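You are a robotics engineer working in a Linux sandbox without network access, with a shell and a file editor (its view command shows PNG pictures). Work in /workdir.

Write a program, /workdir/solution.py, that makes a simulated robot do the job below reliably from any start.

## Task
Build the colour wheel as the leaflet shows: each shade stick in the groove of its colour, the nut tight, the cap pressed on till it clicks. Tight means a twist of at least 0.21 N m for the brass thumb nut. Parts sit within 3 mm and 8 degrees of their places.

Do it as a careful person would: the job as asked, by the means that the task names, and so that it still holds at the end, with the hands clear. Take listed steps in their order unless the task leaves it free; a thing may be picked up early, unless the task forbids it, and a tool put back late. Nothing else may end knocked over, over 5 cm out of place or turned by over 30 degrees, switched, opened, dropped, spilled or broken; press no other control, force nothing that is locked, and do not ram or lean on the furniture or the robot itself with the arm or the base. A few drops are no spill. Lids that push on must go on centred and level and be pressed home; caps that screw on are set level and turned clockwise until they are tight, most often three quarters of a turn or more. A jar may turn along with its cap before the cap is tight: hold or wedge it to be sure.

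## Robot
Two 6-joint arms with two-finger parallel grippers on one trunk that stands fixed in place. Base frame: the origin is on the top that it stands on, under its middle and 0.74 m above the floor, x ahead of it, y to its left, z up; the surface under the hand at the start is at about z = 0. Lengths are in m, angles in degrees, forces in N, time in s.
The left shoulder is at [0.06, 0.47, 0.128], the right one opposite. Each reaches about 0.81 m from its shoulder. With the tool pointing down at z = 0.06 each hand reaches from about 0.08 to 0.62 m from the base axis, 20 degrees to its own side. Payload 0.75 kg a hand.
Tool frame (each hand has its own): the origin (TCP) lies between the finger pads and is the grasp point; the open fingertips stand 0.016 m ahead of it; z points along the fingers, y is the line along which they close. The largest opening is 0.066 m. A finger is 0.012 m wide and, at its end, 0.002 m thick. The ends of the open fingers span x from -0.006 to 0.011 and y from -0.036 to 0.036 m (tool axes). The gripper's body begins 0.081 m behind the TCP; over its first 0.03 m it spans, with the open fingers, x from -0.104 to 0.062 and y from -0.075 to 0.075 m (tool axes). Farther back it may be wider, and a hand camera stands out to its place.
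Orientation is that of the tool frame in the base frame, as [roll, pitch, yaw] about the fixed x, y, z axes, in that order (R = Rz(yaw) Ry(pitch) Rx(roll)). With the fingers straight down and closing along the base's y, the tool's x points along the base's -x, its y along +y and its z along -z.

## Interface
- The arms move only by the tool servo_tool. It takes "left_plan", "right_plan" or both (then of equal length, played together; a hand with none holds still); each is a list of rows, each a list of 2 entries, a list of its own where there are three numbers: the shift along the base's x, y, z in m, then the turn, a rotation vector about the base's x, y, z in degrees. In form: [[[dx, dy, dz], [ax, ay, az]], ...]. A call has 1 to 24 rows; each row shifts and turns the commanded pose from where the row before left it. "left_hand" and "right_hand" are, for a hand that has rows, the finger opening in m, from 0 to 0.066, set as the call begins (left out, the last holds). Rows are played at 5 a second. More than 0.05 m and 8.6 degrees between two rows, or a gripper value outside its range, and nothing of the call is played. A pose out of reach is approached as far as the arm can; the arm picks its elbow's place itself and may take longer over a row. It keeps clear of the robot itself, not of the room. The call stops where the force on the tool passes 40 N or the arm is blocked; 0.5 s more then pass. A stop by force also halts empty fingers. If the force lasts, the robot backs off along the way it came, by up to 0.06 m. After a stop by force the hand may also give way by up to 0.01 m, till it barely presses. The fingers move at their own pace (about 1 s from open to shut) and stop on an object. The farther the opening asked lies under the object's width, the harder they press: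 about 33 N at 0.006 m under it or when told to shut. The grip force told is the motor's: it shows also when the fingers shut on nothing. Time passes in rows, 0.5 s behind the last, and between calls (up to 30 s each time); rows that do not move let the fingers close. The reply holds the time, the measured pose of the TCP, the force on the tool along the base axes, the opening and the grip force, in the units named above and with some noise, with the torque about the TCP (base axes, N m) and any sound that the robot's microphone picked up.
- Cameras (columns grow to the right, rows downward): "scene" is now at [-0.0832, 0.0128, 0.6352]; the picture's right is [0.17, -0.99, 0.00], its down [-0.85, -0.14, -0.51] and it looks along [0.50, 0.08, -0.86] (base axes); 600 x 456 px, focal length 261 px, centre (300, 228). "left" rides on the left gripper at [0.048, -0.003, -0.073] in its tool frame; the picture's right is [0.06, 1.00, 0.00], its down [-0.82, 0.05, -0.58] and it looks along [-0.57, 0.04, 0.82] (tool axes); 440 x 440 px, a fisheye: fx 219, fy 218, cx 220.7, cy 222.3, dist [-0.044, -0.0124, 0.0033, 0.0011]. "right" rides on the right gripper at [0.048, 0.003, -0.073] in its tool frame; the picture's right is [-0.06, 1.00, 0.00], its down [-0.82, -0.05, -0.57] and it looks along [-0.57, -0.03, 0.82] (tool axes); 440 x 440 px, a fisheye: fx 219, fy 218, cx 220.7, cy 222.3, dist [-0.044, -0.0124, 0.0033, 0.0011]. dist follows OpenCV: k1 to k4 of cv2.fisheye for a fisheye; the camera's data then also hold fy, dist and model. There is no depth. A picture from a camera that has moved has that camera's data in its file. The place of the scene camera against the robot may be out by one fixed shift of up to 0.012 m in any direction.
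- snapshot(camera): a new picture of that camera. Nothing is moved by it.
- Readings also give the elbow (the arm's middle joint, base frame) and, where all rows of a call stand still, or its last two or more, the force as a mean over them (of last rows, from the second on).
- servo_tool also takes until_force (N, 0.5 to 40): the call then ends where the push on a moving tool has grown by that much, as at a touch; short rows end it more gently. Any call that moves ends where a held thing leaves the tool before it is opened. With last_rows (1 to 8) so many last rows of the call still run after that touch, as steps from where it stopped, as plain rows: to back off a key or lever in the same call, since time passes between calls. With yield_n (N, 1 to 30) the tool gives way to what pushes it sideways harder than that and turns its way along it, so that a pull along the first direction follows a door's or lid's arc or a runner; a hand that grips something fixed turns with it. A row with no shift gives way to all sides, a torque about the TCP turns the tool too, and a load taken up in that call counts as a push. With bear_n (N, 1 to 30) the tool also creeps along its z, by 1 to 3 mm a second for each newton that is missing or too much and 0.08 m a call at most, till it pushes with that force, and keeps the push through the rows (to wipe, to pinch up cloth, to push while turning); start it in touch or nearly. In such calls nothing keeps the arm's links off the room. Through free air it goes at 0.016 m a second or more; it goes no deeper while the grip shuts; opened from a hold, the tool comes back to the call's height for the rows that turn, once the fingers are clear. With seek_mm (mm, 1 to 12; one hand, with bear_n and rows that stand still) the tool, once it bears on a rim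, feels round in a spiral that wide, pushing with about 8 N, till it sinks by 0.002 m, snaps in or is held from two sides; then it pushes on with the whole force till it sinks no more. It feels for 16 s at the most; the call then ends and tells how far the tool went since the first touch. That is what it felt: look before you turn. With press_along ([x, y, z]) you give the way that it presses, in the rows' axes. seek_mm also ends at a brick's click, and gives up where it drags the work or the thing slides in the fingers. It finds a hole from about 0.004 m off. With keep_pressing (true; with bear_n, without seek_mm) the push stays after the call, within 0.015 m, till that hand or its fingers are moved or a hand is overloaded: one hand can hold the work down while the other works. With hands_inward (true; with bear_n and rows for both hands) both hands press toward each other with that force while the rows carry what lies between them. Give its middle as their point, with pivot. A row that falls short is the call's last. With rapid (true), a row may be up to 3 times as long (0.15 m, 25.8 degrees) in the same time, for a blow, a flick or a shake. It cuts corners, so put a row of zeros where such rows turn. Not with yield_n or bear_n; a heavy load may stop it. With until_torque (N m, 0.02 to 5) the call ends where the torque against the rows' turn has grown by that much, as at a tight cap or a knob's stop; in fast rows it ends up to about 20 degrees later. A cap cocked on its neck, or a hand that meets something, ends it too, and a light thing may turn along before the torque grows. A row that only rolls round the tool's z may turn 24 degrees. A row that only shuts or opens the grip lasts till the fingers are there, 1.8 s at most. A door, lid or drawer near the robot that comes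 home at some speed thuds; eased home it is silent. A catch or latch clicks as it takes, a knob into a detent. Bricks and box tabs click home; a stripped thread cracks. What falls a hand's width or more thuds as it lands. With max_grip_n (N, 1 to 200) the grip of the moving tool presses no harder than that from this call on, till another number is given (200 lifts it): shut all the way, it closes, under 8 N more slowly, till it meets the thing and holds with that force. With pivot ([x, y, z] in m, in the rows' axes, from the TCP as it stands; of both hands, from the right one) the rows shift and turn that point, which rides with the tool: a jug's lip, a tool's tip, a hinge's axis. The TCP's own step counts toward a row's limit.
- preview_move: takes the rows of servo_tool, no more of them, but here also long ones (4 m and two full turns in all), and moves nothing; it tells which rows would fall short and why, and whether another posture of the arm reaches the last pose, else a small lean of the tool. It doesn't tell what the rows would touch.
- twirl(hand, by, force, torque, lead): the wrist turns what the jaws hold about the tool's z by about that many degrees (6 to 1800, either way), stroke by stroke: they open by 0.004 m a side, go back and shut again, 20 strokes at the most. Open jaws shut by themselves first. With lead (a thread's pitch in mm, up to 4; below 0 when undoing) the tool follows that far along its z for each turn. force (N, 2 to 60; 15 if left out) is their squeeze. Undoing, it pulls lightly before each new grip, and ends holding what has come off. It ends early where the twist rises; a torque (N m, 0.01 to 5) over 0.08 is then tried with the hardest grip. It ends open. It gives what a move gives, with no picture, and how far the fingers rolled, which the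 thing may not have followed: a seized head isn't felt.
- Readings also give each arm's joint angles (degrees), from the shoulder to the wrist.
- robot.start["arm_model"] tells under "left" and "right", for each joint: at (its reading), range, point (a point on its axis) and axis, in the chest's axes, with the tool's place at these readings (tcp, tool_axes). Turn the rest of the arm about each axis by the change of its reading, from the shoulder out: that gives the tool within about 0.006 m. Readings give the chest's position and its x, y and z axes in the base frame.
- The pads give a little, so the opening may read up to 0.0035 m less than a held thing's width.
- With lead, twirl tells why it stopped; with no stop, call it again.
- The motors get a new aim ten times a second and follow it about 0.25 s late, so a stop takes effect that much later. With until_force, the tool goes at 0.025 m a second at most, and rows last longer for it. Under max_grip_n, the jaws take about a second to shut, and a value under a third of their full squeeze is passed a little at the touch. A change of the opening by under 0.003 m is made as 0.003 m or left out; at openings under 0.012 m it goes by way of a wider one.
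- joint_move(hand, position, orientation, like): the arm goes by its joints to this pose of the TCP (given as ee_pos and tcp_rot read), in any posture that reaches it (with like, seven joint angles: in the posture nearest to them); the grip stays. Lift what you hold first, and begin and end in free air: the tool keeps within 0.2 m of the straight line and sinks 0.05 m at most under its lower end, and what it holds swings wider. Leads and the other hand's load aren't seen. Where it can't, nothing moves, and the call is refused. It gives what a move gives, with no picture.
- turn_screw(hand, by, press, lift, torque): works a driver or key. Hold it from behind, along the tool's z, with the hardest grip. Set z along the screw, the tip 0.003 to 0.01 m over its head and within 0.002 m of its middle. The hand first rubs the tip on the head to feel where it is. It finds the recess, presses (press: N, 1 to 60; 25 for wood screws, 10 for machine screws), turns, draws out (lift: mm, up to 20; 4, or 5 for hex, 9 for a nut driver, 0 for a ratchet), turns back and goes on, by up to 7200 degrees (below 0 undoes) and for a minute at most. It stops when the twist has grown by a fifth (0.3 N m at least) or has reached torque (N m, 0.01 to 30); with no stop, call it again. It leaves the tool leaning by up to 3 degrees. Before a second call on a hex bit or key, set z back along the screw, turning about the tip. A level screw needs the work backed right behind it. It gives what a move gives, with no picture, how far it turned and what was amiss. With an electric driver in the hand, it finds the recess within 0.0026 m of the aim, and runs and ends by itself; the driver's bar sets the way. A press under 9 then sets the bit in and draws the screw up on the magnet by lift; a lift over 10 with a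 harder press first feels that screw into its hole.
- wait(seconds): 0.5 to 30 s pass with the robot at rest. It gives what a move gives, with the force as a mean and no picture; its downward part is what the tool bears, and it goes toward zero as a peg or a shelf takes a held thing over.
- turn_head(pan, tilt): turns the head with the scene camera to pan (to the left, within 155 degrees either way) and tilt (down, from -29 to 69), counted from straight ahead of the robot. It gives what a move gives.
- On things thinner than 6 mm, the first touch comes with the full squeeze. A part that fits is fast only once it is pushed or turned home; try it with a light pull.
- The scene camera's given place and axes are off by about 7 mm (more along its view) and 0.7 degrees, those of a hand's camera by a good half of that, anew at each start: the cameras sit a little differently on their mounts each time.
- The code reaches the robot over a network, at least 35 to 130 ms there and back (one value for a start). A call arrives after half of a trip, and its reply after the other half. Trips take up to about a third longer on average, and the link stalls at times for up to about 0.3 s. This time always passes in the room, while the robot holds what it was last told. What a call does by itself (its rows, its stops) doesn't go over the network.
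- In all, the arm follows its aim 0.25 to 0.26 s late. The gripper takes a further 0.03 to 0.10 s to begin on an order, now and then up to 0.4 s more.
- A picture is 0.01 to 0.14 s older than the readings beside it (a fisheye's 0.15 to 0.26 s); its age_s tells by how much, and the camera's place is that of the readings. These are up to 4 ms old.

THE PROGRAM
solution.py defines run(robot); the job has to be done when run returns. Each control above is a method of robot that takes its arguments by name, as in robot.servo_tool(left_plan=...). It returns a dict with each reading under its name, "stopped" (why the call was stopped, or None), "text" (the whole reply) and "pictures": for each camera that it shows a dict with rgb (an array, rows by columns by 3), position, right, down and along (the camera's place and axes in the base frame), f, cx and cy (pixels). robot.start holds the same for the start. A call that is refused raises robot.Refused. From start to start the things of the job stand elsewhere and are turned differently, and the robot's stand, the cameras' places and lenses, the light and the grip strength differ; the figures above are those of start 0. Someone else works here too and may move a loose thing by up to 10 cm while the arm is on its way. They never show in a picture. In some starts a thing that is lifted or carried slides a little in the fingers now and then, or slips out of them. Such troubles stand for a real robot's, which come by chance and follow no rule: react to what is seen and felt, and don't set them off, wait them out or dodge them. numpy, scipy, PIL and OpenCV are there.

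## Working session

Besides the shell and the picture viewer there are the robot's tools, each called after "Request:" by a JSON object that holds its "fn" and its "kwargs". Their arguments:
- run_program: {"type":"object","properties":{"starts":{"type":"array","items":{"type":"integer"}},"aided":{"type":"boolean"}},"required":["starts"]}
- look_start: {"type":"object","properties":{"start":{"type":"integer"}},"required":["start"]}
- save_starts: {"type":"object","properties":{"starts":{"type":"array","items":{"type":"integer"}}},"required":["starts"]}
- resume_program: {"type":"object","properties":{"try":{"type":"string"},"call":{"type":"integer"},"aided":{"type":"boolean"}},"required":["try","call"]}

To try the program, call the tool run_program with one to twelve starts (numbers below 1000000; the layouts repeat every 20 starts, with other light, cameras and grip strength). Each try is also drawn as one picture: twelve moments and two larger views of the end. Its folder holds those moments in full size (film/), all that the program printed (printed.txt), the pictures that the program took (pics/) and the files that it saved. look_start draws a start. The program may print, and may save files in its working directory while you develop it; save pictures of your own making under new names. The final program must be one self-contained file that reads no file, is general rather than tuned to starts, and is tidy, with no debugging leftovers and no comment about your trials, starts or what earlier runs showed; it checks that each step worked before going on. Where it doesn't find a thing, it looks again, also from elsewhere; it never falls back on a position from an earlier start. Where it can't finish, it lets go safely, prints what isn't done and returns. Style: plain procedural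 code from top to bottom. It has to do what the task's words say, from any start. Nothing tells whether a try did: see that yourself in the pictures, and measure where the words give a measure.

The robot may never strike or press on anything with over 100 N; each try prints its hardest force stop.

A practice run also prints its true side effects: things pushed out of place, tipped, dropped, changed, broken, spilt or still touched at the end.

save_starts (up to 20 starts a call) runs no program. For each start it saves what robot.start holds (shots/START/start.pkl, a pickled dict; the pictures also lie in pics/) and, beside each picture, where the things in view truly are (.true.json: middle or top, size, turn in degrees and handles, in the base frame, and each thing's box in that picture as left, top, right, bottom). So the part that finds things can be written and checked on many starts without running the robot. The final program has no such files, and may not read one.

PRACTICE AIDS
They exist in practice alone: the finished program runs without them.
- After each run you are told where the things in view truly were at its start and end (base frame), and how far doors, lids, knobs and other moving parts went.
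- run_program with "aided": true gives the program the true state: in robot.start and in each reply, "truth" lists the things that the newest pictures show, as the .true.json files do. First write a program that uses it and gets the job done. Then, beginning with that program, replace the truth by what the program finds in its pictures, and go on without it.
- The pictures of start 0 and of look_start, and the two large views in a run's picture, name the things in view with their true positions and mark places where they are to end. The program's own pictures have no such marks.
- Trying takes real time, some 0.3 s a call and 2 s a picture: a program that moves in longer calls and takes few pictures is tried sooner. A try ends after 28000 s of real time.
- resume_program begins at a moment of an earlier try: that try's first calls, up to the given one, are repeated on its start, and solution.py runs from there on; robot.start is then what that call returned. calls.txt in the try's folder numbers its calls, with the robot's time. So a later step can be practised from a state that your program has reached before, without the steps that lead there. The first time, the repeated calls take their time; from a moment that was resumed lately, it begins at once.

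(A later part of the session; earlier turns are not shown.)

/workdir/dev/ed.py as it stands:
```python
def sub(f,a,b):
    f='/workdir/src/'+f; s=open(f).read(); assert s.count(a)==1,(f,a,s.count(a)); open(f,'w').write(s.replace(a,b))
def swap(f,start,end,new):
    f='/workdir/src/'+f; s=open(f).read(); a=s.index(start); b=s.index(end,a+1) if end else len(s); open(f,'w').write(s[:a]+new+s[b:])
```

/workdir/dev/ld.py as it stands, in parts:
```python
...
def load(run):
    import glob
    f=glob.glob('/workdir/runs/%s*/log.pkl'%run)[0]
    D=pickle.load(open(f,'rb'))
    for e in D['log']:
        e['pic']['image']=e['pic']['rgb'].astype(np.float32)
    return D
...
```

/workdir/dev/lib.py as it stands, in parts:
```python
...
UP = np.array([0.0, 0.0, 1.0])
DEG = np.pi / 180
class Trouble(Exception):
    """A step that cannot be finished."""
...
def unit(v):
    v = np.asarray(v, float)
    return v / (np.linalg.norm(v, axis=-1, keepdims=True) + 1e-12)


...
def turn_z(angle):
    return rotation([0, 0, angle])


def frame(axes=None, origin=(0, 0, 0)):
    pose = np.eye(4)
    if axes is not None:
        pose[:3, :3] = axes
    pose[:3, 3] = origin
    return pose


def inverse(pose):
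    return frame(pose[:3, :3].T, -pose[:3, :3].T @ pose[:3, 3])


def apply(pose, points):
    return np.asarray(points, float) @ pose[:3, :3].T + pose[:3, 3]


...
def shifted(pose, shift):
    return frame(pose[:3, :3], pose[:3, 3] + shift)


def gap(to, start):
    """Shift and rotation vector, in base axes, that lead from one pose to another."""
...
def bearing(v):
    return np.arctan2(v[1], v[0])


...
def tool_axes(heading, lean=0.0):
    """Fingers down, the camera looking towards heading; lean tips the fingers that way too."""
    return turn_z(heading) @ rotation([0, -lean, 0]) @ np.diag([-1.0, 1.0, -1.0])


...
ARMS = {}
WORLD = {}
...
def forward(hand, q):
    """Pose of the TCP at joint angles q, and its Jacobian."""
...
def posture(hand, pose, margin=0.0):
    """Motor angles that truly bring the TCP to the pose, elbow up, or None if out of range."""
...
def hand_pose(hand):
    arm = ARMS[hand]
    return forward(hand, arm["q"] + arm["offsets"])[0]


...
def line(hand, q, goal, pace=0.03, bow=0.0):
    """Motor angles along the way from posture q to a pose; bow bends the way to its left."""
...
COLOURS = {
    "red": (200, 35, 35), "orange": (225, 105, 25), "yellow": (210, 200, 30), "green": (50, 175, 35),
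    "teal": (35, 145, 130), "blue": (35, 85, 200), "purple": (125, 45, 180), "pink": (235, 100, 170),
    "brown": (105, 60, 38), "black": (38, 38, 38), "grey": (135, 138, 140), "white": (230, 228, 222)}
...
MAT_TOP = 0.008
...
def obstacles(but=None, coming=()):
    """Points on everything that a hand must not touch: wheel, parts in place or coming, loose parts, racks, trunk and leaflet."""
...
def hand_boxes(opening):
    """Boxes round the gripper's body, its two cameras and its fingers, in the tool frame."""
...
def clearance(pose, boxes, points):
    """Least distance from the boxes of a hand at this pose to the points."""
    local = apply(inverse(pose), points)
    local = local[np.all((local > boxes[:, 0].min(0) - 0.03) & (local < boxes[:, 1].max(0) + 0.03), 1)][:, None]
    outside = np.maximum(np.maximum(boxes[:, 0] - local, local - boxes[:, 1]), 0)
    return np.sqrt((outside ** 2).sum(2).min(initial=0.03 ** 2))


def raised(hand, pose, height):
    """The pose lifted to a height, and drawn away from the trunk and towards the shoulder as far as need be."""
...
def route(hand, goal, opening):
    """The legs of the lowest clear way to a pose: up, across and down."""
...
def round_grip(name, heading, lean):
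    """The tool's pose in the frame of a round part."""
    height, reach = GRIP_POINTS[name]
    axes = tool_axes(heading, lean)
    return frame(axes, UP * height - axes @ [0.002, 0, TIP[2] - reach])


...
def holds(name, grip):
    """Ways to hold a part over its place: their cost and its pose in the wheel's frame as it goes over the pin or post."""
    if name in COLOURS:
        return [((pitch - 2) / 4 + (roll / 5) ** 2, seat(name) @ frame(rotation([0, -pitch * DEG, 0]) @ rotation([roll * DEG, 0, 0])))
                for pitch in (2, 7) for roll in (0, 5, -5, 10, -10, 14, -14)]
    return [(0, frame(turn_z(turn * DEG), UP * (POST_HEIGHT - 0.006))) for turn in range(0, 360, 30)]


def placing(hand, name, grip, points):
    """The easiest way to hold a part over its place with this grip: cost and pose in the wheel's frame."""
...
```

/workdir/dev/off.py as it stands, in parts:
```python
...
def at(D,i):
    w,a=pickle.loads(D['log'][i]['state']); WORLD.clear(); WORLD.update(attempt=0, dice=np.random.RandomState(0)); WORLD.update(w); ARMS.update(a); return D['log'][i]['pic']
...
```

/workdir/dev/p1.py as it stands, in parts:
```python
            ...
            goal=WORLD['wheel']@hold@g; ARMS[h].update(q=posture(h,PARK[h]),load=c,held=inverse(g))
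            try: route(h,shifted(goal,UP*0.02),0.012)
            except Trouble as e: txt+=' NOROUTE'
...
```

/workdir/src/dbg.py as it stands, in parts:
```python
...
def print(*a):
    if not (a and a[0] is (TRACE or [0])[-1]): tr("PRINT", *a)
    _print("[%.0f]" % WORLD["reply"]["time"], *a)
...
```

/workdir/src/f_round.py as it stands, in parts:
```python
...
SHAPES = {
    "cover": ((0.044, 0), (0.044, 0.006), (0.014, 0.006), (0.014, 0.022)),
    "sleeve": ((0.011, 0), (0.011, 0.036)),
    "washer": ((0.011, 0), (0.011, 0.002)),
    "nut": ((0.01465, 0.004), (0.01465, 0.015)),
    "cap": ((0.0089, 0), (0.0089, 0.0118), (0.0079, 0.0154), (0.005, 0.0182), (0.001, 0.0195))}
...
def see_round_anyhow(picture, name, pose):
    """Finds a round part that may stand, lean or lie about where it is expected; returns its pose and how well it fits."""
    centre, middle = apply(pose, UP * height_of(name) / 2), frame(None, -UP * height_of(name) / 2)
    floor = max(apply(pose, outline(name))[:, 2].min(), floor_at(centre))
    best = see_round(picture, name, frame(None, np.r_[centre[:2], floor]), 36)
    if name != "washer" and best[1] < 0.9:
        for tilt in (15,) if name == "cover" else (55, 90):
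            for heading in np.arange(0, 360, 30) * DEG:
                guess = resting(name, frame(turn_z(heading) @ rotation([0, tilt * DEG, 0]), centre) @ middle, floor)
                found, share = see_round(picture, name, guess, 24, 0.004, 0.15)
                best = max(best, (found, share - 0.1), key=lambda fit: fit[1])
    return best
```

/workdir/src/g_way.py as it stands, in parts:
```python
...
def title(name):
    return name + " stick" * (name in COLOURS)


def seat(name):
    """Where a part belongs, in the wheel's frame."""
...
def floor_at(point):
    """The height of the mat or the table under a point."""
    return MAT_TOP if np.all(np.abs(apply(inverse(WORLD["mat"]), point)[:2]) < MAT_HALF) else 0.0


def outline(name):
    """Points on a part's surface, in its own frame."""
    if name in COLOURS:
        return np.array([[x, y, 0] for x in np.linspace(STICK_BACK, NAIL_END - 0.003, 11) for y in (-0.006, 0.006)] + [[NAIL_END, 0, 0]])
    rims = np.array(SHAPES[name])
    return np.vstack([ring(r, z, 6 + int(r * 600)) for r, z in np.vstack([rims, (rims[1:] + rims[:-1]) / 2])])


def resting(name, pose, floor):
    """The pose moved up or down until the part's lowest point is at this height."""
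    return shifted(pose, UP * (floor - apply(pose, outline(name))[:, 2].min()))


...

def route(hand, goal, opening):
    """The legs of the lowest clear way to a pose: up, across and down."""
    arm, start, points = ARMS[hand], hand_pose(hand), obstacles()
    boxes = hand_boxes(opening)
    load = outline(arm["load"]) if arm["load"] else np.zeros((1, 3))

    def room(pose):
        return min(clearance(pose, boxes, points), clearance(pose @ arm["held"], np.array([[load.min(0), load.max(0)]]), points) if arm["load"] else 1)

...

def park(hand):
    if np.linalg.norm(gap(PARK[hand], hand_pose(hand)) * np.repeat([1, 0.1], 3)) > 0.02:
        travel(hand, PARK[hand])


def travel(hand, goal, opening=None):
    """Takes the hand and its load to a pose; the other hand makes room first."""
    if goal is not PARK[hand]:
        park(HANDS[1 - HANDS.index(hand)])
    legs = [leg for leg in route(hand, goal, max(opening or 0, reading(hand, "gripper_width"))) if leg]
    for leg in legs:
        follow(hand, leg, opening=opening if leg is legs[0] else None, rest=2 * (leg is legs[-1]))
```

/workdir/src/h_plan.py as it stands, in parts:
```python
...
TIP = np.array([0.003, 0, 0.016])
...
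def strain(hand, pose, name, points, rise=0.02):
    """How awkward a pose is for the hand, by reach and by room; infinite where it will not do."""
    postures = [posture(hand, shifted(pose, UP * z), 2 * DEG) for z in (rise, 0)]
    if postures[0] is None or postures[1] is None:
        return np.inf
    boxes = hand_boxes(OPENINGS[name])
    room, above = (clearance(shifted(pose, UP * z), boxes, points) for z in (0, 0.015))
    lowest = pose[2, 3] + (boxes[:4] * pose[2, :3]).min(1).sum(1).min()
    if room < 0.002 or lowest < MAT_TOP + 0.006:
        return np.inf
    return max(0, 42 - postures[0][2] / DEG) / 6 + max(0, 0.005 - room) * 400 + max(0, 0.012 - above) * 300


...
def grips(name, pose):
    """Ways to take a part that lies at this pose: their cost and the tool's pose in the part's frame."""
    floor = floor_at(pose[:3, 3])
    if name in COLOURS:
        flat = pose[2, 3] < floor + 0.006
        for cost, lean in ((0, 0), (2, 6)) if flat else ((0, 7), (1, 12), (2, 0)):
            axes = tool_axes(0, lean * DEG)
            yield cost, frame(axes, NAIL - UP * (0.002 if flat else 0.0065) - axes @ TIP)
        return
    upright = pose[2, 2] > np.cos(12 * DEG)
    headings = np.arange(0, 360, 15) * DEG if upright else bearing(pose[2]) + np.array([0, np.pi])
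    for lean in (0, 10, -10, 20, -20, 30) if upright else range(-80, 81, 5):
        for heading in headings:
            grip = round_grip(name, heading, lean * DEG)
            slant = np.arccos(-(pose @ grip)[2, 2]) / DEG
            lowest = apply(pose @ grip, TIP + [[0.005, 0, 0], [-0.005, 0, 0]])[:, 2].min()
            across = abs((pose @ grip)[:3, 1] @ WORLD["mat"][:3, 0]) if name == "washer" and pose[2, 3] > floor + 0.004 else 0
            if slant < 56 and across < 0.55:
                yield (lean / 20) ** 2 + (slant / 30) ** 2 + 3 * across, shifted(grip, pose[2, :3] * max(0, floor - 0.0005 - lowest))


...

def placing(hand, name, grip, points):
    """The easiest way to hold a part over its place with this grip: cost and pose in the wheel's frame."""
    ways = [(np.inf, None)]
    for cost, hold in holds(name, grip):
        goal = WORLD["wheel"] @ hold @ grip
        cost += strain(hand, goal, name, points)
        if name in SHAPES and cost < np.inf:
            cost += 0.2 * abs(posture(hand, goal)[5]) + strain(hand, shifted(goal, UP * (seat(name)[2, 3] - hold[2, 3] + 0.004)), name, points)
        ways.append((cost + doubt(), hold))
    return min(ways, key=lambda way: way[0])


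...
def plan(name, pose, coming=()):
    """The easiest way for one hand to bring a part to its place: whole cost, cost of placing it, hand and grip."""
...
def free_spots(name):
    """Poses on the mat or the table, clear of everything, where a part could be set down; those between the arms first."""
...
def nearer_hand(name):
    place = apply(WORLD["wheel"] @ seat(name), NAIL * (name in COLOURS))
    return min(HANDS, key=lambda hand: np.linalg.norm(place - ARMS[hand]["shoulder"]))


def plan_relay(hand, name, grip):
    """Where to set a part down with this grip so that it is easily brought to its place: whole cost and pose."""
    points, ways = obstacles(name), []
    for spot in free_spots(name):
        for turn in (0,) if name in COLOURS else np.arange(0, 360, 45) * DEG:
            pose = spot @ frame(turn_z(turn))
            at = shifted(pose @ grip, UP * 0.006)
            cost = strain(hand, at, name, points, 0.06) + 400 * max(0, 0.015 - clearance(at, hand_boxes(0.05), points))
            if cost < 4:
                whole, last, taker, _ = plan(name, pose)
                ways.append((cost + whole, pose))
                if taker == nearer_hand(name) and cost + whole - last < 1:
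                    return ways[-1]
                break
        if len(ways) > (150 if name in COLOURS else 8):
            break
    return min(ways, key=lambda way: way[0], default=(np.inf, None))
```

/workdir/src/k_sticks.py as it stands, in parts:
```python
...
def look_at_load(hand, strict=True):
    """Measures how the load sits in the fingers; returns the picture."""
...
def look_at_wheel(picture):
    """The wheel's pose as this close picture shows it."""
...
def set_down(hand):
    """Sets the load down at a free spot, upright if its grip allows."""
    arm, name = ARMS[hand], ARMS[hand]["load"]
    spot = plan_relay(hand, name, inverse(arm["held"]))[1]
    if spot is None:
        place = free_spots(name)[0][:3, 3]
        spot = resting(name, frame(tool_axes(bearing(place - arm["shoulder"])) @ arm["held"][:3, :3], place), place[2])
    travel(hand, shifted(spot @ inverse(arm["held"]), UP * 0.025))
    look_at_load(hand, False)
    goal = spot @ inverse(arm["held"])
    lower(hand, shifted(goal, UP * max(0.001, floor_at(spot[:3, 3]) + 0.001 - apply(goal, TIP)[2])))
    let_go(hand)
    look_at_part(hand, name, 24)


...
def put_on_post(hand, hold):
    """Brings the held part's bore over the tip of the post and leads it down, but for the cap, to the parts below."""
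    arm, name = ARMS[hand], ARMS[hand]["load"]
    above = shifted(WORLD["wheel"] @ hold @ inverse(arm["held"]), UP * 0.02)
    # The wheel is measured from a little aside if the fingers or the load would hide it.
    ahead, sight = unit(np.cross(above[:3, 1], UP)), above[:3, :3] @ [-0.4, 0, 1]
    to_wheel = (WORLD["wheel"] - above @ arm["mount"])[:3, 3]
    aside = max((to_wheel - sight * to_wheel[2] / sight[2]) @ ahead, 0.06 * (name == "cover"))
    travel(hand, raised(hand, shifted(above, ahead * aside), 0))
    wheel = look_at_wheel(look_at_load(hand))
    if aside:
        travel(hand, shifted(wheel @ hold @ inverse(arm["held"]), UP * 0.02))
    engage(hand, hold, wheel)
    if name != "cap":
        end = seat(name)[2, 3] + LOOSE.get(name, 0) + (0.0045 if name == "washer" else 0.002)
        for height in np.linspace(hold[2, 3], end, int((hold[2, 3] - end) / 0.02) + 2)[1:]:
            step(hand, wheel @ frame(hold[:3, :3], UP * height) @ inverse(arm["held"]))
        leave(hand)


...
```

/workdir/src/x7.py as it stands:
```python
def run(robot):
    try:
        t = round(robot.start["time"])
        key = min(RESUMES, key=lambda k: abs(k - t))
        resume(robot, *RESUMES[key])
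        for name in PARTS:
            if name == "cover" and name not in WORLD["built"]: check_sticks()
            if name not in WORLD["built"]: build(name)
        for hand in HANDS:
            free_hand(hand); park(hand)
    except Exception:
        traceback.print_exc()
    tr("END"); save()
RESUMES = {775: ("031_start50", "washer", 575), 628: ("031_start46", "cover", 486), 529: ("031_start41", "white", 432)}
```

```bash
cd /workdir/dev; cat > t_route.py <<'E'
from off import *
blob,a=pickle.load(open('../runs/%s/route.pkl'%sys.argv[1],'rb'))
w,ar=pickle.loads(blob); WORLD.update(w); ARMS.update(ar)
def ps(T): return (T[:3,3]*1e3).round(1), Rotation.from_matrix(T[:3,:3]).as_euler('xyz',True).round(1)
hand,goal,op=a; print(hand,ps(goal),op, ps(hand_pose(hand)), ARMS[hand]['q']/DEG, posture(hand,goal)/DEG)
pts=obstacles(); B=hand_boxes(op); arm=ARMS[hand]
def show(path):
    print([round(1e3*clearance(forward(hand,q+arm['offsets'])[0],B,pts)) for q in path])
for h in (0.14,0.24):
    up=line(hand,arm['q'],raised(hand,hand_pose(hand),h)); ac=line(hand,up[-1],raised(hand,goal,h)); print(h,ps(raised(hand,hand_pose(hand),h)),ps(raised(hand,goal,h))); show(up); show(ac)
t=time.time()
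try:
    for leg in route(hand,goal,op): show(leg)
except Trouble as e: print(e)
print(time.time()-t)
E
python t_route.py 035_start46
```

```text
right (array([ 99.3, -13.7,  50.9]), array([180. ,   0. , -94.9])) 0.0198 (array([ 424.3, -164.4,   47.2]), array([-179.4,   -2.7,   -0.8])) [  40.15   27.17   86.59    0.36   64.6  -140.25] [84.62 25.27 88.97  1.88 66.55 -2.29]
0.14 (array([ 424.3, -164.4,  140. ]), array([-179.4,   -2.7,   -0.8])) (array([ 99.3, -13.7, 140. ]), array([180. ,   0. , -94.9]))
[24, 30, 30, 30]
[30, 30, 30, 30, 30, 13, 22, 30, 30, 30, 14, 0]
0.24 (array([ 424.3, -164.4,  240. ]), array([-179.4,   -2.7,   -0.8])) (array([ 99.3, -13.7, 240. ]), array([180. ,   0. , -94.9]))
[25, 30, 30, 30, 30, 30, 30]
[30, 30, 30, 30, 30, 30, 30, 30, 30, 30, 15, 0]
the right hand finds no clear way
1.4050822257995605
```

```bash
cd /workdir/dev; cat > t_r2.py <<'E'
from off import *
D=load('035_start46'); p=at(D,3); hand='right'; arm=ARMS[hand]; name='sleeve'
def ps(T): return (T[:3,3]*1e3).round(1), Rotation.from_matrix(T[:3,:3]).as_euler('xyz',True).round(1)
grip=round_grip(name,0,-60*DEG); print(ps(inverse(arm['held'])),ps(grip))
pts=obstacles(); B=hand_boxes(0.02)
for _,hold in holds(name,grip):
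    above=shifted(WORLD['wheel']@hold@inverse(arm['held']),UP*0.02)
    ahead, sight = unit(np.cross(above[:3, 1], UP)), above[:3, :3] @ [-0.4, 0, 1]
    to_wheel = (WORLD["wheel"] - above @ arm["mount"])[:3, 3]
    aside = (to_wheel - sight * to_wheel[2] / sight[2]) @ ahead
    g=raised(hand, shifted(above, ahead * aside), 0); q=posture(hand,g); qa=posture(hand,above)
    print(round(aside,3),ps(g),None if qa is None else (qa/DEG).round(),None if q is None else (q/DEG).round(),round(1e3*clearance(g,B,pts)),round(1e3*clearance(above,B,pts)))
print(ps(placing(hand,name,inverse(arm['held']),pts)[1]))
E
python t_r2.py
```

```text
(array([-7.1, -0.2, 19.5]), array([179.6, -59.9,   0. ])) (array([ 7.9,  0. , 20.3]), array([180., -60., 180.]))
0.111 (array([151.2, -51.4, 170.2]), array([179.3, -59.9,   0.1])) [ 86.  17.  98. -61.  76. -72.] [101.  19.  96. -56.  88. -66.] 0 19
0.111 (array([ 166.7, -110.5,  170.3]), array([179.3, -59.9,  30. ])) [ 81.   3. 118. -75.  45. -78.] [ 99.  -7. 130. -70.  59. -70.] 30 21
0.111 (array([ 209.7, -154. ,  170.3]), array([179.4, -59.8,  59.9])) None None 30 22
0.111 (array([ 268.5, -170.2,  170.3]), array([179.6, -59.8,  89.8])) [ 49.  -0. 122.  83.  35.  75.] [ 31. -13. 137.  79.  49.  69.] 30 21
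0.111 (array([ 327.6, -154.9,  170.3]), array([179.7, -59.8, 119.6])) [ 41.  13. 104.  68.  68.  69.] [ 25.  12. 106.  63.  80.  62.] 30 21
0.111 (array([ 371.2, -112.2,  170.3]), array([179.9, -59.8, 149.5])) [41. 30. 78. 58. 96. 64.] [ 30.  39.  61.  55. 110.  64.] 0 22
0.111 (array([387.7, -53.3, 170.2]), array([179.9, -59.9, 179.5])) None None 0 21
0.111 (array([372.5,   6. , 170.2]), array([ 179.9,  -60. , -150.5])) None None 0 21
0.111 (array([329.6,  49.8, 170.2]), array([ 179.8,  -60.1, -120.4])) None None 30 22
0.111 (array([270.5,  66.2, 170.2]), array([179.6, -60.1, -90.3])) None None 30 21
0.111 (array([211.1,  50.8, 170.2]), array([179.5, -60.1, -60.1])) None None 30 21
0.111 (array([167.4,   7.7, 170.2]), array([179.3, -60. , -30. ])) [ 83.  35.  69. -52. 104. -68.] [ 94.  50.  42. -53. 120. -73.] 0 12
(array([ 0.,  0., 82.]), array([  0.,   0., 150.]))
```

```bash
cd /workdir/dev; python - <<'E'
from ed import *
sub('k_sticks.py','''    # The wheel is measured from a little aside if the fingers or the load would hide it.
    ahead, sight = unit(np.cross(above[:3, 1], UP)), above[:3, :3] @ [-0.4, 0, 1]
    to_wheel = (WORLD["wheel"] - above @ arm["mount"])[:3, 3]
    aside = max((to_wheel - sight * to_wheel[2] / sight[2]) @ ahead, 0.06 * (name == "cover"))
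    travel(hand, raised(hand, shifted(above, ahead * aside), 0))
    wheel = look_at_wheel(look_at_load(hand))
    if aside:
''','''    travel(hand, viewpoint(hand, name, above))
    wheel = look_at_wheel(look_at_load(hand))
    if np.linalg.norm(gap(above, hand_pose(hand))[:3]) > 0.01:
''')
sub('h_plan.py','''def placing(''','''def viewpoint(hand, name, above):
    """A pose over the post, moved aside until neither the fingers nor the load hide the wheel."""
    ahead, sight = unit(np.cross(above[:3, 1], UP)), above[:3, :3] @ [-0.4, 0, 1]
    to_wheel = (WORLD["wheel"] - above @ ARMS[hand]["mount"])[:3, 3]
    aside = max((to_wheel - sight * to_wheel[2] / sight[2]) @ ahead, 0.06 * (name == "cover"))
    return raised(hand, shifted(above, ahead * aside), 0)


def placing(''')
sub('h_plan.py','''            cost += 0.2 * abs(posture(hand, goal)[5]) + strain(hand, shifted(goal, UP * (seat(name)[2, 3] - hold[2, 3] + 0.004)), name, points)
''','''            cost += 0.2 * abs(posture(hand, goal)[5]) + strain(hand, shifted(goal, UP * (seat(name)[2, 3] - hold[2, 3] + 0.004)), name, points)
            cost += 0.2 * strain(hand, viewpoint(hand, name, shifted(goal, UP * 0.02)), name, points, 0)
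''')
swap('h_plan.py','def plan_relay',None,'''def plan_relay(hand, name, grip, attitude=np.eye(3)):
    """Where to set a part down with this grip so that it is easily brought to its place: whole cost and pose."""
    points, ways = obstacles(name), []
    for spot in free_spots(name):
        for turn in (0,) if name in COLOURS else np.arange(0, 360, 45) * DEG:
            pose = resting(name, spot @ frame(turn_z(turn) @ attitude), spot[2, 3] - 0.004 * (name == "nut") * 0)
            at = shifted(pose @ grip, UP * 0.006)
            cost = strain(hand, at, name, points, 0.06) + 400 * max(0, 0.015 - clearance(at, hand_boxes(0.05), points))
            if cost < 4:
                whole, last, taker, _ = plan(name, pose)
                ways.append((cost + whole, pose))
                if taker == nearer_hand(name) and cost + whole - last < 1:
                    return ways[-1]
                break
        if len(ways) > (150 if name in COLOURS else 8):
            break
    return min(ways, key=lambda way: way[0], default=(np.inf, None))
''')
sub('h_plan.py',''' - 0.004 * (name == "nut") * 0''','')
sub('g_way.py','''    return shifted(pose, UP * (floor - apply(pose, outline(name))[:, 2].min()))''','''    return shifted(pose, UP * (floor - lowest(name, pose)))''')
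sub('g_way.py','''def resting(''','''def lowest(name, pose):
    return min(apply(pose, outline(name))[:, 2].min(), pose[2, 3])


def resting(''')
sub('f_round.py','max(apply(pose, outline(name))[:, 2].min(), floor_at(centre))','max(lowest(name, pose), floor_at(centre))')
sub('h_plan.py','''    lowest = pose[2, 3] + (boxes[:4] * pose[2, :3]).min(1).sum(1).min()
    if room < 0.002 or lowest < MAT_TOP + 0.006:''','''    if room < 0.002 or pose[2, 3] + (boxes[:4] * pose[2, :3]).min(1).sum(1).min() < MAT_TOP + 0.006:''')
sub('h_plan.py','''            lowest = apply(pose @ grip, TIP + [[0.005, 0, 0], [-0.005, 0, 0]])[:, 2].min()''','''            tips = apply(pose @ grip, TIP + [[0.005, 0, 0], [-0.005, 0, 0]])[:, 2].min()''')
sub('h_plan.py','floor - 0.0005 - lowest','floor - 0.0005 - tips')
sub('k_sticks.py','''        place = free_spots(name)[0][:3, 3]
        spot = resting(name, frame(tool_axes(bearing(place - arm["shoulder"])) @ arm["held"][:3, :3], place), place[2])
''','''        spot = plan_relay(hand, name, inverse(arm["held"]), tool_axes(0) @ arm["held"][:3, :3])[1]
    if spot is None:
        raise Trouble("there is no room to set the %s down" % title(name))
''')
swap('g_way.py','def route','def park','''def ways(hand, goal):
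    """Ways to a pose, each as legs up, across and down: the low and straight ones first, at last those that turn in the open."""
    q, start = ARMS[hand]["q"], hand_pose(hand)
    near = np.linalg.norm(gap(goal, start) * np.repeat([1, 0.1], 3)) < 0.05
    side = np.sign(ARMS[hand]["shoulder"][1])
    choices = [(0, 0, None)] * int(near) + [(height, bow, None) for height in (0.075, 0.105, 0.14, 0.175, 0.21, 0.24)
                                            for bow in ((0,) if near else (0, 0.05, -0.05, 0.11, -0.11))]
    choices += [(0.21, 0, [x, side * y, 0.21]) for y in (0.15, 0.05, 0.25) for x in (0.2, 0.27, 0.13)]
    for height, bow, place in choices:
        try:
            up = line(hand, q, raised(hand, start, height)) if height > start[2, 3] + 0.003 else []
            across = []
            for stop in ([frame(end[:3, :3], place) for end in (start, goal)] if place else []) + [raised(hand, goal, height)]:
                across += line(hand, ([q] + up + across)[-1], stop, bow=bow)
            yield up, across, line(hand, across[-1], goal, 0.02) if height > goal[2, 3] else []
        except Trouble:
            continue


def route(hand, goal, opening):
    """The legs of the first clear way to a pose, or else of the clearest."""
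    arm, points, boxes = ARMS[hand], obstacles(), hand_boxes(opening)
    load = outline(arm["load"]) if arm["load"] else np.zeros((1, 3))

    def room(pose):
        return min(clearance(pose, boxes, points), clearance(pose @ arm["held"], np.array([[load.min(0), load.max(0)]]), points) if arm["load"] else 1)

    def margin(q):
        pose = forward(hand, q + arm["offsets"])[0]
        return (room(pose) + 0.001) / min([0.018] + [0.001 + spare + 0.15 * np.linalg.norm(pose[:3, 3] - end) for end, spare in ends])

    ends = [(pose[:3, 3], 0.8 * room(pose)) for pose in (hand_pose(hand), goal)]
    best = (0.45, None)
    for legs in ways(hand, goal):
        path = np.array(sum(legs, [arm["q"]]))
        least = min(map(margin, np.vstack([path[1:], (path[1:] + path[:-1]) / 2])))
        if least >= 1:
            return legs
        best = max(best, (least, legs), key=lambda way: way[0])
    if best[1] is None:
        raise Trouble("the %s hand finds no clear way" % hand)
    return best[1]


''')
sub('../dev/p1.py',"try: route(h,shifted(goal,UP*0.02),0.012)","try: route(h,viewpoint(h,c,shifted(goal,UP*0.02)) if c in SHAPES else shifted(goal,UP*0.02),0.012)")
E
cd ..; ./build.sh src/x7.py; cd dev; python t_r2.py | tail -1;  (python p1.py round 6 14 0 1 2 11 17 > /tmp/p1a.txt &  python p1.py all 12 5 19 > /tmp/p1b.txt; wait; cat /tmp/p1a.txt /tmp/p1b.txt)
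```

```text
(array([ 0.,  0., 82.]), array([  0.,   0., 120.]))
6 4 cover l 1/0 L10 | sleeve r 11/0 L-65 | washer r 3/0 L-0 | nut r 0/0 L-0 | cap l 8/0 L-40
14 5 cover l 1/1 L-10 | sleeve r 9/0 L-55 | washer r 3/0 L-10 | nut r 0/0 L-0 | cap l 0/0 L10
0 6 cover l 1/0 L-10 | sleeve r 0/0 L10 | washer r 3/0 L10 | nut l 1/0 L10 | cap l 0/0 L10
1 5 cover l 1/0 L10 | sleeve r 0/0 L10 | washer r 3/0 L10 | nut r 0/0 L10 | cap l 0/0 L10
2 4 cover l 1/0 L10 | sleeve r 1/0 L10 | washer r 3/0 L10 | nut l 0/0 L10 | cap l 0/0 L10
11 5 cover l 0/0 L-0 | sleeve r 0/0 L-0 | washer r 0/0 L-0 | nut l 0/0 L-0 | cap l 1/0 L-0
17 7 cover l 1/0 L-10 | sleeve r 1/0 L10 | washer r 3/0 L10 | nut l 0/0 L10 | cap l 0/0 L-0
12 12 yellow (inf) R[0.10 -0.00]0 r 0/0 L-0 | brown r 4/4 L7 | grey (inf) R[0.10 -0.00]0 l 0/0 L-0 | cover l 1/0 L-10 | sleeve r 2/0 L20 | washer r 3/0 L10 | nut l 0/0 L10 | cap l 1/0 L10
5 16 red (13) R[0.10 -0.00]1 r 1/1 L-0 | yellow (inf) R[0.10 -0.00]0 r 0/0 L-0 | teal (14) R[0.10 -0.00]1 r 1/1 L-0 | white l 6/6 L7 | cover l 2/1 L20 | sleeve r 0/0 L-0 | washer r 3/0 L-0 | nut r 0/0 L-0 | cap r 0/0 L-0
19 11 yellow (inf) R[0.19 0.09]0 r 0/0 L-0 | teal l 4/4 L7 | cover l 1/0 L10 | sleeve r 0/0 L-0 | washer r 3/0 L-0 | nut l 1/0 L10 | cap r 0/0 L-0
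```

Request:
{"fn": "resume_program", "kwargs": {"try": "031_start46", "call": 486}}

```text
start 46: the program ran to its end; ended at 1732 s after 608 calls; force stops 0; side effects: none; picture: runs/036_start46/film.png
truly, at the start (base frame, m): wheel stand middle [0.265, -0.052, 0.071], turned -90.0 degrees; red shade stick middle [0.287, 0.2, 0.019], turned 90.0 degrees; orange shade stick middle [0.331, -0.28, 0.019], turned -90.0 degrees; yellow shade stick middle [0.155, 0.2, 0.019], turned 90.0 degrees; green shade stick middle [0.199, -0.28, 0.019], turned -90.0 degrees; teal shade stick middle [0.375, 0.2, 0.019], turned 90.0 degrees; blue shade stick middle [0.243, -0.28, 0.019], turned -90.0 degrees; purple shade stick middle [0.199, 0.2, 0.019], turned 90.0 degrees; pink shade stick middle [0.375, -0.28, 0.019], turned -90.0 degrees; brown shade stick middle [0.155, -0.28, 0.019], turned -90.0 degrees; black shade stick middle [0.331, 0.2, 0.019], turned 90.0 degrees; grey shade stick middle [0.287, -0.28, 0.019], turned -90.0 degrees; white shade stick middle [0.243, 0.2, 0.019], turned 90.0 degrees; black wheel cover middle [0.335, 0.095, 0.019], turned -90.0 degrees; pink grip sleeve middle [0.421, -0.163, 0.018], turned -38.0 degrees; wide washer middle [0.265, -0.19, 0.017], turned -90.0 degrees
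truly, at the end (base frame, m): wheel stand middle [0.266, -0.051, 0.071], turned -90.0 degrees; red shade stick middle [0.332, -0.052, 0.048], turned 0.0 degrees; orange shade stick middle [0.323, -0.085, 0.048], turned -30.0 degrees; yellow shade stick middle [0.299, -0.109, 0.048], turned -60.0 degrees; green shade stick middle [0.266, -0.117, 0.048], turned -90.0 degrees; teal shade stick middle [0.232, -0.108, 0.048], turned -120.0 degrees; blue shade stick middle [0.208, -0.084, 0.048], turned -150.0 degrees; purple shade stick middle [0.2, -0.051, 0.048], turned 180.0 degrees; pink shade stick middle [0.209, -0.018, 0.048], turned 150.0 degrees; brown shade stick middle [0.233, 0.007, 0.048], turned 120.0 degrees; black shade stick middle [0.267, 0.016, 0.048], turned 90.0 degrees; grey shade stick middle [0.3, 0.006, 0.048], turned 60.0 degrees; white shade stick middle [0.324, -0.018, 0.048], turned 30.0 degrees; black wheel cover middle [0.266, -0.051, 0.059], turned -123.0 degrees; pink grip sleeve middle [0.266, -0.051, 0.088], turned 96.0 degrees; wide washer middle [0.266, -0.051, 0.107], turned -33.0 degrees
[1004] The nut took a twist of 0.38 N m.
[1070] Trouble with the cap: the cap is not seen in its place.
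[1146] Trouble with the cap: the cap is not to be found.
[1219] Trouble with the cap: the cap is not to be found.
[1284] Trouble with the cap: the cap is not to be found.
[1385] Trouble with the cap: the cap is not to be found.
[1524] Trouble with the cap: the cap is not to be found.
[1645] Trouble with the cap: the cap is not to be found.
[1732] Trouble with the cap: the cap is not to be found.
Traceback (most recent call last):
  File "solution.py", line 1820, in run
    if name not in WORLD["built"]: build(name)
                                   ~~~~~^^^^^^
  File "solution.py", line 1745, in g
    r = f(*a, **k); after(r, *a, **k); return r
  File "solution.py", line 1696, in build
    raise Trouble("the %s could not be put in its place" % title(name))
<run_path>.Trouble: the cap could not be put in its place
```

```bash
cd /workdir; T=runs/036_start46/trace.txt; sed -n '1,45p' $T | grep -v "look [0-9]" | cut -c1-140; grep "torque\|misplaced nut\|twist" $T | cut -c1-120; grep -A62 "BUILT nut" $T | cut -c1-150
```

```text
[634]   travel left [240. 340. 230.] [180.   0. 180.] err [ 0.5 -1.1 -1.5] [ 0.3  0.4 -0.2] F [ 1.4 -2.6 -5.9]
[639]   travel right [ 398.  -151.    78.7] [180.   0. -19.] err [-0.3  1.  -0.4] [0.  0.  0.2] F [-7.2 -7.5 -0.2]
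[639]    anyhow sleeve [ 409.2 -164.4    9.3] [ 0.8 58.3  0. ] 0.85 True
[639]   INSPECT sleeve [ 416.5 -160.5    0. ] [0. 0. 0.] True
[639] PLAN sleeve 9.7 0.2 right [-7.9  0.1 20.3] [180.  -60.   -0.5]
[644]   travel right [ 422.3 -164.6   61.7] [180.   -1.7  -0.9] err [-0.7 -1.4 -2.1] [-0.2  0.3 -0.1] F [-4.  -1.9  1.7]
[644]    see sleeve [-0.4 -0.6  0.5] [-0.5 -0.3  0. ] at [ 409.5 -165.     9.9] [ 0.3 58.   0. ] share 0.88
[646]    step err [-0.3 -0.  -0.2] [-0.1  0.1  0.1] F [1.6 0.6 4.3]
[646]    see sleeve [ 0.1 -0.1  0.3] [ 0.  -0.1 -0. ] at [ 409.7 -165.1   10. ] [ 0.3 57.9  0. ] share 0.89
[648]    step err [-0.1 -0.3  0.2] [-0.1 -0.1 -0. ] F [2.5 2.  4.2]
[650]    fingers 0.0 0.0198 15.5
[652]    see sleeve [-0.2 -1.  -0.1] [-0.2  0.1 -0. ] at [ 410.  -165.9   25.9] [ 0.5 57.8  0.3] share 0.85
[652]    held [-13.8   0.6  15.3] [-179.1  -60.2   -1. ] in seat [ 141.  -112.6  -46.7] [ 0.8 57.8  0.8]
[668]   travel right [ 327.  -156.3  170.3] [-179.9  -60.   119.1] err [0.  0.9 1.6] [ 0.4  0.4 -0.4] F [-0.2 -1.2  3.1]
[668]    see sleeve [0.  0.2 0.3] [ 0.3 -0.2 -0. ] at [ 324.4 -151.7  149.4] [  0.2   0.5 120.2] share 0.95
[668]    held [-13.6   0.4  15.1] [-178.8  -60.    -1. ] in seat [ 55.3 -99.1  76.8] [  0.1   0.4 120.4]
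[668]    wheel [ 1.6 -2.1 -0.9] [ 0.2 -0.   0.3] 72
[668]    wheel [ 1.6 -2.3 -0.6] [ 0.2 -0.3  0.1] 72
[670]   travel right [273.7 -60.7 169.2] [179.3 -60.  120.1] err [-0.  -0.2  1.2] [ 0.4  0.5 -0. ] F [-6.2 -7.1 -0.3]
[670]    see sleeve [0.  0.1 0. ] [ 0.1 -0.  -0. ] at [271.2 -54.9 148.7] [ -0.1   0.5 120. ] share 0.90
[670]    held [-13.6   0.3  15.1] [-178.7  -59.9   -1. ] in seat [ 1.7 -2.5 76.4] [ -0.2   0.3 120.3]
[672]    step err [0.2 0.6 0.8] [ 0.1  0.2 -0. ] F [0.8 0.3 3.6]
[674]    step err [-0.3  0.6  1. ] [0.2 0.2 0. ] F [-0.6  0.6 -6.6]
[676]    step err [0.3 0.7 0.7] [ 0.2  0.2 -0.2] F [1.8 0.3 4.3]
[678]    step err [0.  0.7 0.8] [ 0.3  0.3 -0.1] F [-1.1  0.9 -6.5]
[680]    step err [-0.4  0.6  0.1] [0.2 0.3 0.2] F [ 1.4 -1.   4.1]
[682]    step err [-0.   0.2  0.3] [ 0.1 -0.1 -0. ] F [ 0.6 -0.5 -5.6]
[684]    step err [-0.2 -0.3  0.9] [-0.   0.1 -0.1] F [1.5 1.3 3.5]
[684]    see sleeve [-0.1  0.  -0.1] [ 0.   0.3 -0. ] at [271.4 -54.7 137.4] [ -0.1   0.2 120.1] share 0.93
[684]    held [-13.7   0.3  15.1] [-178.7  -60.2   -1. ] in seat [ 1.9 -2.3 65.2] [ -0.2   0.1 120.4]
[686]    step err [-0.1 -0.2  0.3] [ 0.2  0.1 -0. ] F [1.7 0.7 2.9]
[686]    see sleeve [ 0.1 -0.   0. ] [-0.  -0.1  0. ] at [271.3 -54.7 129.9] [ -0.1   0.1 120.1] share 0.90
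[686]    held [-13.6   0.4  15.1] [-178.7  -60.1   -1. ] in seat [ 1.8 -2.3 57.7] [ -0.2  -0.1 120.3]
[688]    step err [ 0.1 -0.1 -0. ] [ 0.  -0.  -0.1] F [1.9 0.5 3. ]
[690]    step err [ 0.1 -0.3 -0.2] [-0.  -0.1 -0.2] F [0.5 0.  4.1]
[692]    step err [-0.  -0.3 -0.2] [-0.1 -0.2 -0.2] F [1.1 1.1 4.2]
[693]    fingers 0.037 0.0367 0.0
[761]    misplaced nut [0.48 7.93 0.55 0.  ]
[766]    misplaced nut [0.12 8.2  1.69 0.  ]
[783]      torque 0.075 q5 147.3 0.027 [ 1.1 -0.2 10.5]
[794]    misplaced nut [0.33 6.93 2.36 0.  ]
[811]      torque 0.085 q5 147.1 0.027 [1.7 2.8 7.6]
[822]    misplaced nut [0.23 6.19 1.11 0.  ]
[838]      torque 0.059 q5 147.4 0.027 [0.9 2.5 5.4]
[849]    misplaced nut [0.16 5.14 1.07 0.  ]
[866]      torque 0.062 q5 147.5 0.027 [-0.2  2.8  6.2]
[877]    misplaced nut [0.59 3.24 1.44 0.  ]
[895]      torque 0.062 q5 147.3 0.027 [-0.2 -1.7  7.6]
[906]    misplaced nut [0.32 2.65 1.17 0.  ]
[923]      torque 0.060 q5 147.7 0.027 [0.4 0.5 8.2]
[934]    misplaced nut [0.25 1.3  0.68 0.  ]
[952]      torque 0.181 q5 146.9 0.027 [-0.3 -1.2  8.3]
[962]    misplaced nut [0.09 0.8  0.3  0.  ]
[974]    ! stopped in row 8 (right hand): the torque grew by the amount asked; the commanded pose is now the measured on
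[974]      torque -0.320 q5 -100.6 0.027 [-0.6 -0.3  1.7]
[987]      torque 0.225 q5 -98.9 0.0225 [-2.8 -7.5 12.7]
[988]      torque 0.244 q5 -96.2 0.0225 [-2.6 -7.1 13.8]
[989]      torque 0.314 q5 -93.2 0.0225 [ 1.8  2.4 17.9]
[991]      torque 0.263 q5 -90.0 0.0225 [-2.5 -7.6 11.5]
[992]      torque 0.304 q5 -87.0 0.0225 [ 3.   0.5 16.2]
[994]      torque 0.307 q5 -84.2 0.0225 [ 2.2  1.5 15.8]
[995]      torque 0.436 q5 -81.1 0.0225 [ 0.8 -3.5 11.6]
[996]      torque 0.418 q5 -78.5 0.0225 [ 0.2 -3.8 12.2]
[996]    twist 0.377
[1001]    misplaced nut [0.63 1.72 2.64 0.  ]
[1004] PRINT The nut took a twist of 0.38 N m.
[1004] BUILT nut call 734
[1011]   travel right [ 240. -340.  230.] [180.   0. 180.] err [ 0.7 -0.2 -0.8] [-0.  -0.  -0.1] F [-5.2 -2.6 -5.7]
[1016]   travel left [104.2  85.6  66.5] [180.    0.  153.4] err [ 0.3 -0.3 -1. ] [ 0.5  0.1 -0.1] F [ 0.1 -1.9  5. ]
[1016] look 36 left call 739
[1016]    anyhow cap [ 76.3 102.9   6.9] [-24.1  70.1  -6.9] 0.9 True
[1016]   INSPECT cap [82. 99.  0.] [0. 0. 0.] True
[1016] PLAN cap 4.9 0.4 left [-6.5 -1.  16.3] [180.  -25.    8.4]
[1026]   travel left [ 89.1 107.2  53.2] [180.   46.9  18.6] err [-0.9 -0.6  0.7] [-0.2  0.2  0.1] F [0.7 0.  3.5]
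[1026] look 37 left call 743
[1026]    see cap [-1.1 -0.1 -0. ] [-0.3 -0.3  0. ] at [ 75.9 102.9   7.9] [-24.   69.8  -6.5] share 0.62
[1028]    step err [-0.5  0.   0.5] [-0.   0.3  0.1] F [ 1.2 -1.4  4.2]
[1028] look 38 left call 746
[1028]    see cap [-3.5  0.2 -4.3] [-0.  -0.1  0. ] at [ 70.8 101.9   9.7] [-24.   69.7  -6.4] share 0.67
[1031]    step err [-0.7  0.2  0.4] [-0.1  0.2  0.1] F [ 1.9 -0.6  4.8]
[1032]    fingers 0.0 0.0173 15.5
[1034] look 39 left call 751
[1034]    see cap [ 4.1  0.6 10. ] [-0.1 -0.1  0. ] at [ 82.4 104.4  25.2] [-24.3  69.3  -6.3] share 0.62
[1034]    held [ 6.1 -0.1  9.3] [176.1 -24.7   9.3] in seat [-187.8  156.3 -102.4] [-23.9  69.4  -5.6]
[1039]   travel left [244.8 -42.6 156.5] [179.8 -25.1 -21.7] err [-0.2  0.6 -2.3] [ 0.4 -0.2 -0.1] F [-3.2 12.4 -2.2]
[1039] look 40 left call 754
[1039]    see cap [ 0.1  0.1 -3. ] [-0.1 -0.1  0. ] at [254.  -46.6 150. ] [ -0.7  -0.2 -30.1] share 0.57
[1039]    held [ 5.  -0.2 12.1] [176.  -24.7   9.3] in seat [-15.5   5.6  21.8] [ -0.5  -0.1 -29.9]
[1039]    wheel [-0.1  1.8 -0.5] [-0.1  0.1  0.2] 101
[1041]   travel left [260.5 -47.1 159. ] [179.8 -25.  -21.5] err [ 0.6 -0.4 -0.9] [ 0.2 -0.3  0.1] F [-3.7 14.3 -4.3]
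[1041] look 41 left call 756
[1041]    see cap [ 0.1  0.  -0.5] [ 0.1 -0.1 -0. ] at [268.9 -50.1 150.5] [ -0.5  -0.1 -30.1] share 0.81
[1041]    held [ 4.9 -0.2 12.6] [176.1 -24.6   9.3] in seat [-0.6  2.2 22.3] [ -0.4   0.  -29.9]
[1043]    step err [ 0.1  0.7 -1.3] [0.4 0.2 0.2] F [ 0.5 -5.8  8.6]
[1045]    step err [ 0.7  0.2 -0.1] [ 0.  -0.   0.1] F [-3.4 12.9 -3.1]
[1046]    step err [ 0.1 -0.1  0.4] [ 0.1  0.3 -0.1] F [-0.1 -4.2  8.4]
[1046] look 42 left call 763
[1046]    see cap [-1.8 -0.5  1.4] [ 0.1 -0.1 -0. ] at [267.6 -49.9 139.7] [ -0.1  -0.5 -29.9] share 0.86
[1046]    held [ 3.8 -0.1 10.5] [176.2 -24.4   9.3] in seat [-1.9  2.5 11.5] [  0.   -0.4 -29.7]
[1048]    step err [ 0.3  0.4 -0.5] [ 0.2 -0.5 -0. ] F [-2.8  9.6 -1.7]
[1048] look 43 left call 766
[1048]    see cap [-0.1 -0.   1.2] [-0.   0.1 -0. ] at [269.  -50.8 140.4] [ -0.7   0.4 -30. ] share 0.90
[1048]    held [ 4.2 -0.   9.4] [176.2 -24.6   9.3] in seat [-0.5  1.5 12.2] [ -0.5   0.5 -29.8]
[1050]    step err [-0.1  0.7 -3.7] [0.2 0.4 0.1] F [ 0.9 -3.1  9.6]
[1052]    step err [-0.4  0.8 -5.2] [0.6 0.6 0.1] F [ 0.3 -7.7 15.6]
[1052] look 44 left call 771
[1052]    see cap [-3.4 -0.6 -4.1] [ 0.  -0.1 -0. ] at [266.8 -50.2 129.7] [ -0.5  -1.  -30.1] share 0.67
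[1052]    held [-0.7  0.1 11.7] [176.2 -24.5   9.3] in seat [-2.8  2.2  1.5] [ -0.3  -0.9 -29.9]
[1054]    fingers 0.0 0.0165 26.8
[1066]    bear 30 [-4.   2.4 30.5] depth 43
[1068]    fingers 0.032299999999999995 0.0325 0.0
[1070] look 45 left call 787
[1070]    wheel [ 0.3  1.1 -0.1] [-0.1  0.2 -0.1] 89
[1070]    see cap [-6.5  1.   0.6] [ 0. -0. -0.] at [263.6 -50.1 130.7] [-0.2  0.1 -0.3] share 0.71
[1070]    misplaced cap [6.58 2.61 0.04 0.  ]
[1070] PRINT Trouble with the cap: the cap is not seen in its place.
[1078]   travel left [240. 340. 230.] [180.   0. 180.] err [-0.2  0.7 -1. ] [0.2 0.1 0.2] F [ 0.9 -1.9 -6.2]
[1078] look 46 scene call 792
[1083]   travel right [274.  -49.9 204.7] [-180.    15.  -116.6] err [ 0.2 -0.9  0.9] [-0.1 -0.3  0.2] F [-5.7 -9.8 -3.9]
[1083] look 47 right call 794
[1083]    wheel [ 1.   1.7 -0.7] [-0.1 -0.  -0.1] 130
[1083]    wheel [ 1.   1.8 -0.7] [-0.1 -0.1 -0.1] 130
[1083]    see cap [-7.  -2.7  5.8] [-2.   0.1 -0. ] at [263.4 -53.1 135.3] [-2.3  0.1 -0.3] share 0.57
[1083]    misplaced cap [7.54 7.77 2.02 0.  ]
[1085]   travel right [272.8 -48.3 206.6] [-180.    15.  -116.4] err [0.6 0.3 0.3] [ 0.1  0.  -0.1] F [-1.4 -3.4 -3. ]
[1085] look 48 right call 796
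[1085]    anyhow cap [269.8 -52.2 134.7] [  4.6  37.  178.9] 0.87 True
[1085]   INSPECT cap [268.8 -51.6 130.2] [ -2.5  -4.1 -30.6] False
[1091]   travel right [ 240. -340.  230.] [180.   0. 180.] err [ 2.  -0.5 -0. ] [-0.2 -0.  -0.1] F [5.4 4.8 2.9]
```

```bash
cd /workdir; T=runs/036_start46/trace.txt; awk -F'[][]' '$2>=934 && $2<=1004' $T | cut -c1-130 | grep -v "wheel \["; cd dev; python - <<'E'
from off import *
D=load('036_start46'); ims=[]
for i,c in ((36,(220,120)),(37,(220,160)),(38,(220,190)),(39,(220,210)),(41,(220,210)),(44,(220,210)),(45,(220,190)),(47,(220,120))):
    p=D['log'][i]['pic']; ims.append(bgr(p['image'][c[1]-55:c[1]+55,c[0]-55:c[0]+55],3.1,i))
cv2.imwrite('/tmp/o.png',np.vstack([np.hstack(ims[:4]),np.hstack(ims[4:])]))
E
```

```text
[934] look 33 right call 686
[934]    see nut [-0.3 -0.  -3.2] [0.1 0.7 0. ] at [268.5 -53.1 110.8] [ 0.   0.6 -0.2] share 0.68
[934]    misplaced nut [0.25 1.3  0.68 0.  ]
[936]    step err [ 0.   0.6 -0.4] [0.  0.1 0. ] F [ -6.  -10.8  -3.3]
[938]    fingers 0.0 0.0288 27.2
[943]    bear 15 [ 2.8  3.2 18. ] depth 17
[952]      torque 0.181 q5 146.9 0.027 [-0.3 -1.2  8.3]
[954]    fingers 0.044 0.044 0.1
[962] look 34 right call 702
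[962]    see nut [ 0.1 -0.  -3.7] [ 0.3  0.  -0. ] at [269.2 -52.8 110.3] [ 0.2  0.  -0.2] share 0.63
[962]    misplaced nut [0.09 0.8  0.3  0.  ]
[964]    step err [ 0.2 -0.3  0.2] [-0.1  0.1  0. ] F [ -4.9 -10.4  -2.8]
[966]    fingers 0.0 0.0288 27.2
[971]    bear 15 [ 1.8  2.5 15.1] depth 14
[974]    ! stopped in row 8 (right hand): the torque grew by the amount asked; the commanded pose is now the measured one ['stoppe
[974]      torque -0.320 q5 -100.6 0.027 [-0.6 -0.3  1.7]
[985]    bear 18 [-0.1 -2.1 16.2] depth 20
[987]      torque 0.225 q5 -98.9 0.0225 [-2.8 -7.5 12.7]
[988]      torque 0.244 q5 -96.2 0.0225 [-2.6 -7.1 13.8]
[989]      torque 0.314 q5 -93.2 0.0225 [ 1.8  2.4 17.9]
[991]      torque 0.263 q5 -90.0 0.0225 [-2.5 -7.6 11.5]
[992]      torque 0.304 q5 -87.0 0.0225 [ 3.   0.5 16.2]
[994]      torque 0.307 q5 -84.2 0.0225 [ 2.2  1.5 15.8]
[995]      torque 0.436 q5 -81.1 0.0225 [ 0.8 -3.5 11.6]
[996]      torque 0.418 q5 -78.5 0.0225 [ 0.2 -3.8 12.2]
[996]    twist 0.377
[998]    fingers 0.044 0.0435 0.1
[1001] look 35 right call 733
[1001]    see nut [ 0.3 -0.5 -2.8] [-2.4  1.1 -0. ] at [270.1 -52.9 111.3] [-2.5  1.1 -0. ] share 0.45
[1001]    misplaced nut [0.63 1.72 2.64 0.  ]
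[1004] PRINT The nut took a twist of 0.38 N m.
[1004] BUILT nut call 734
```

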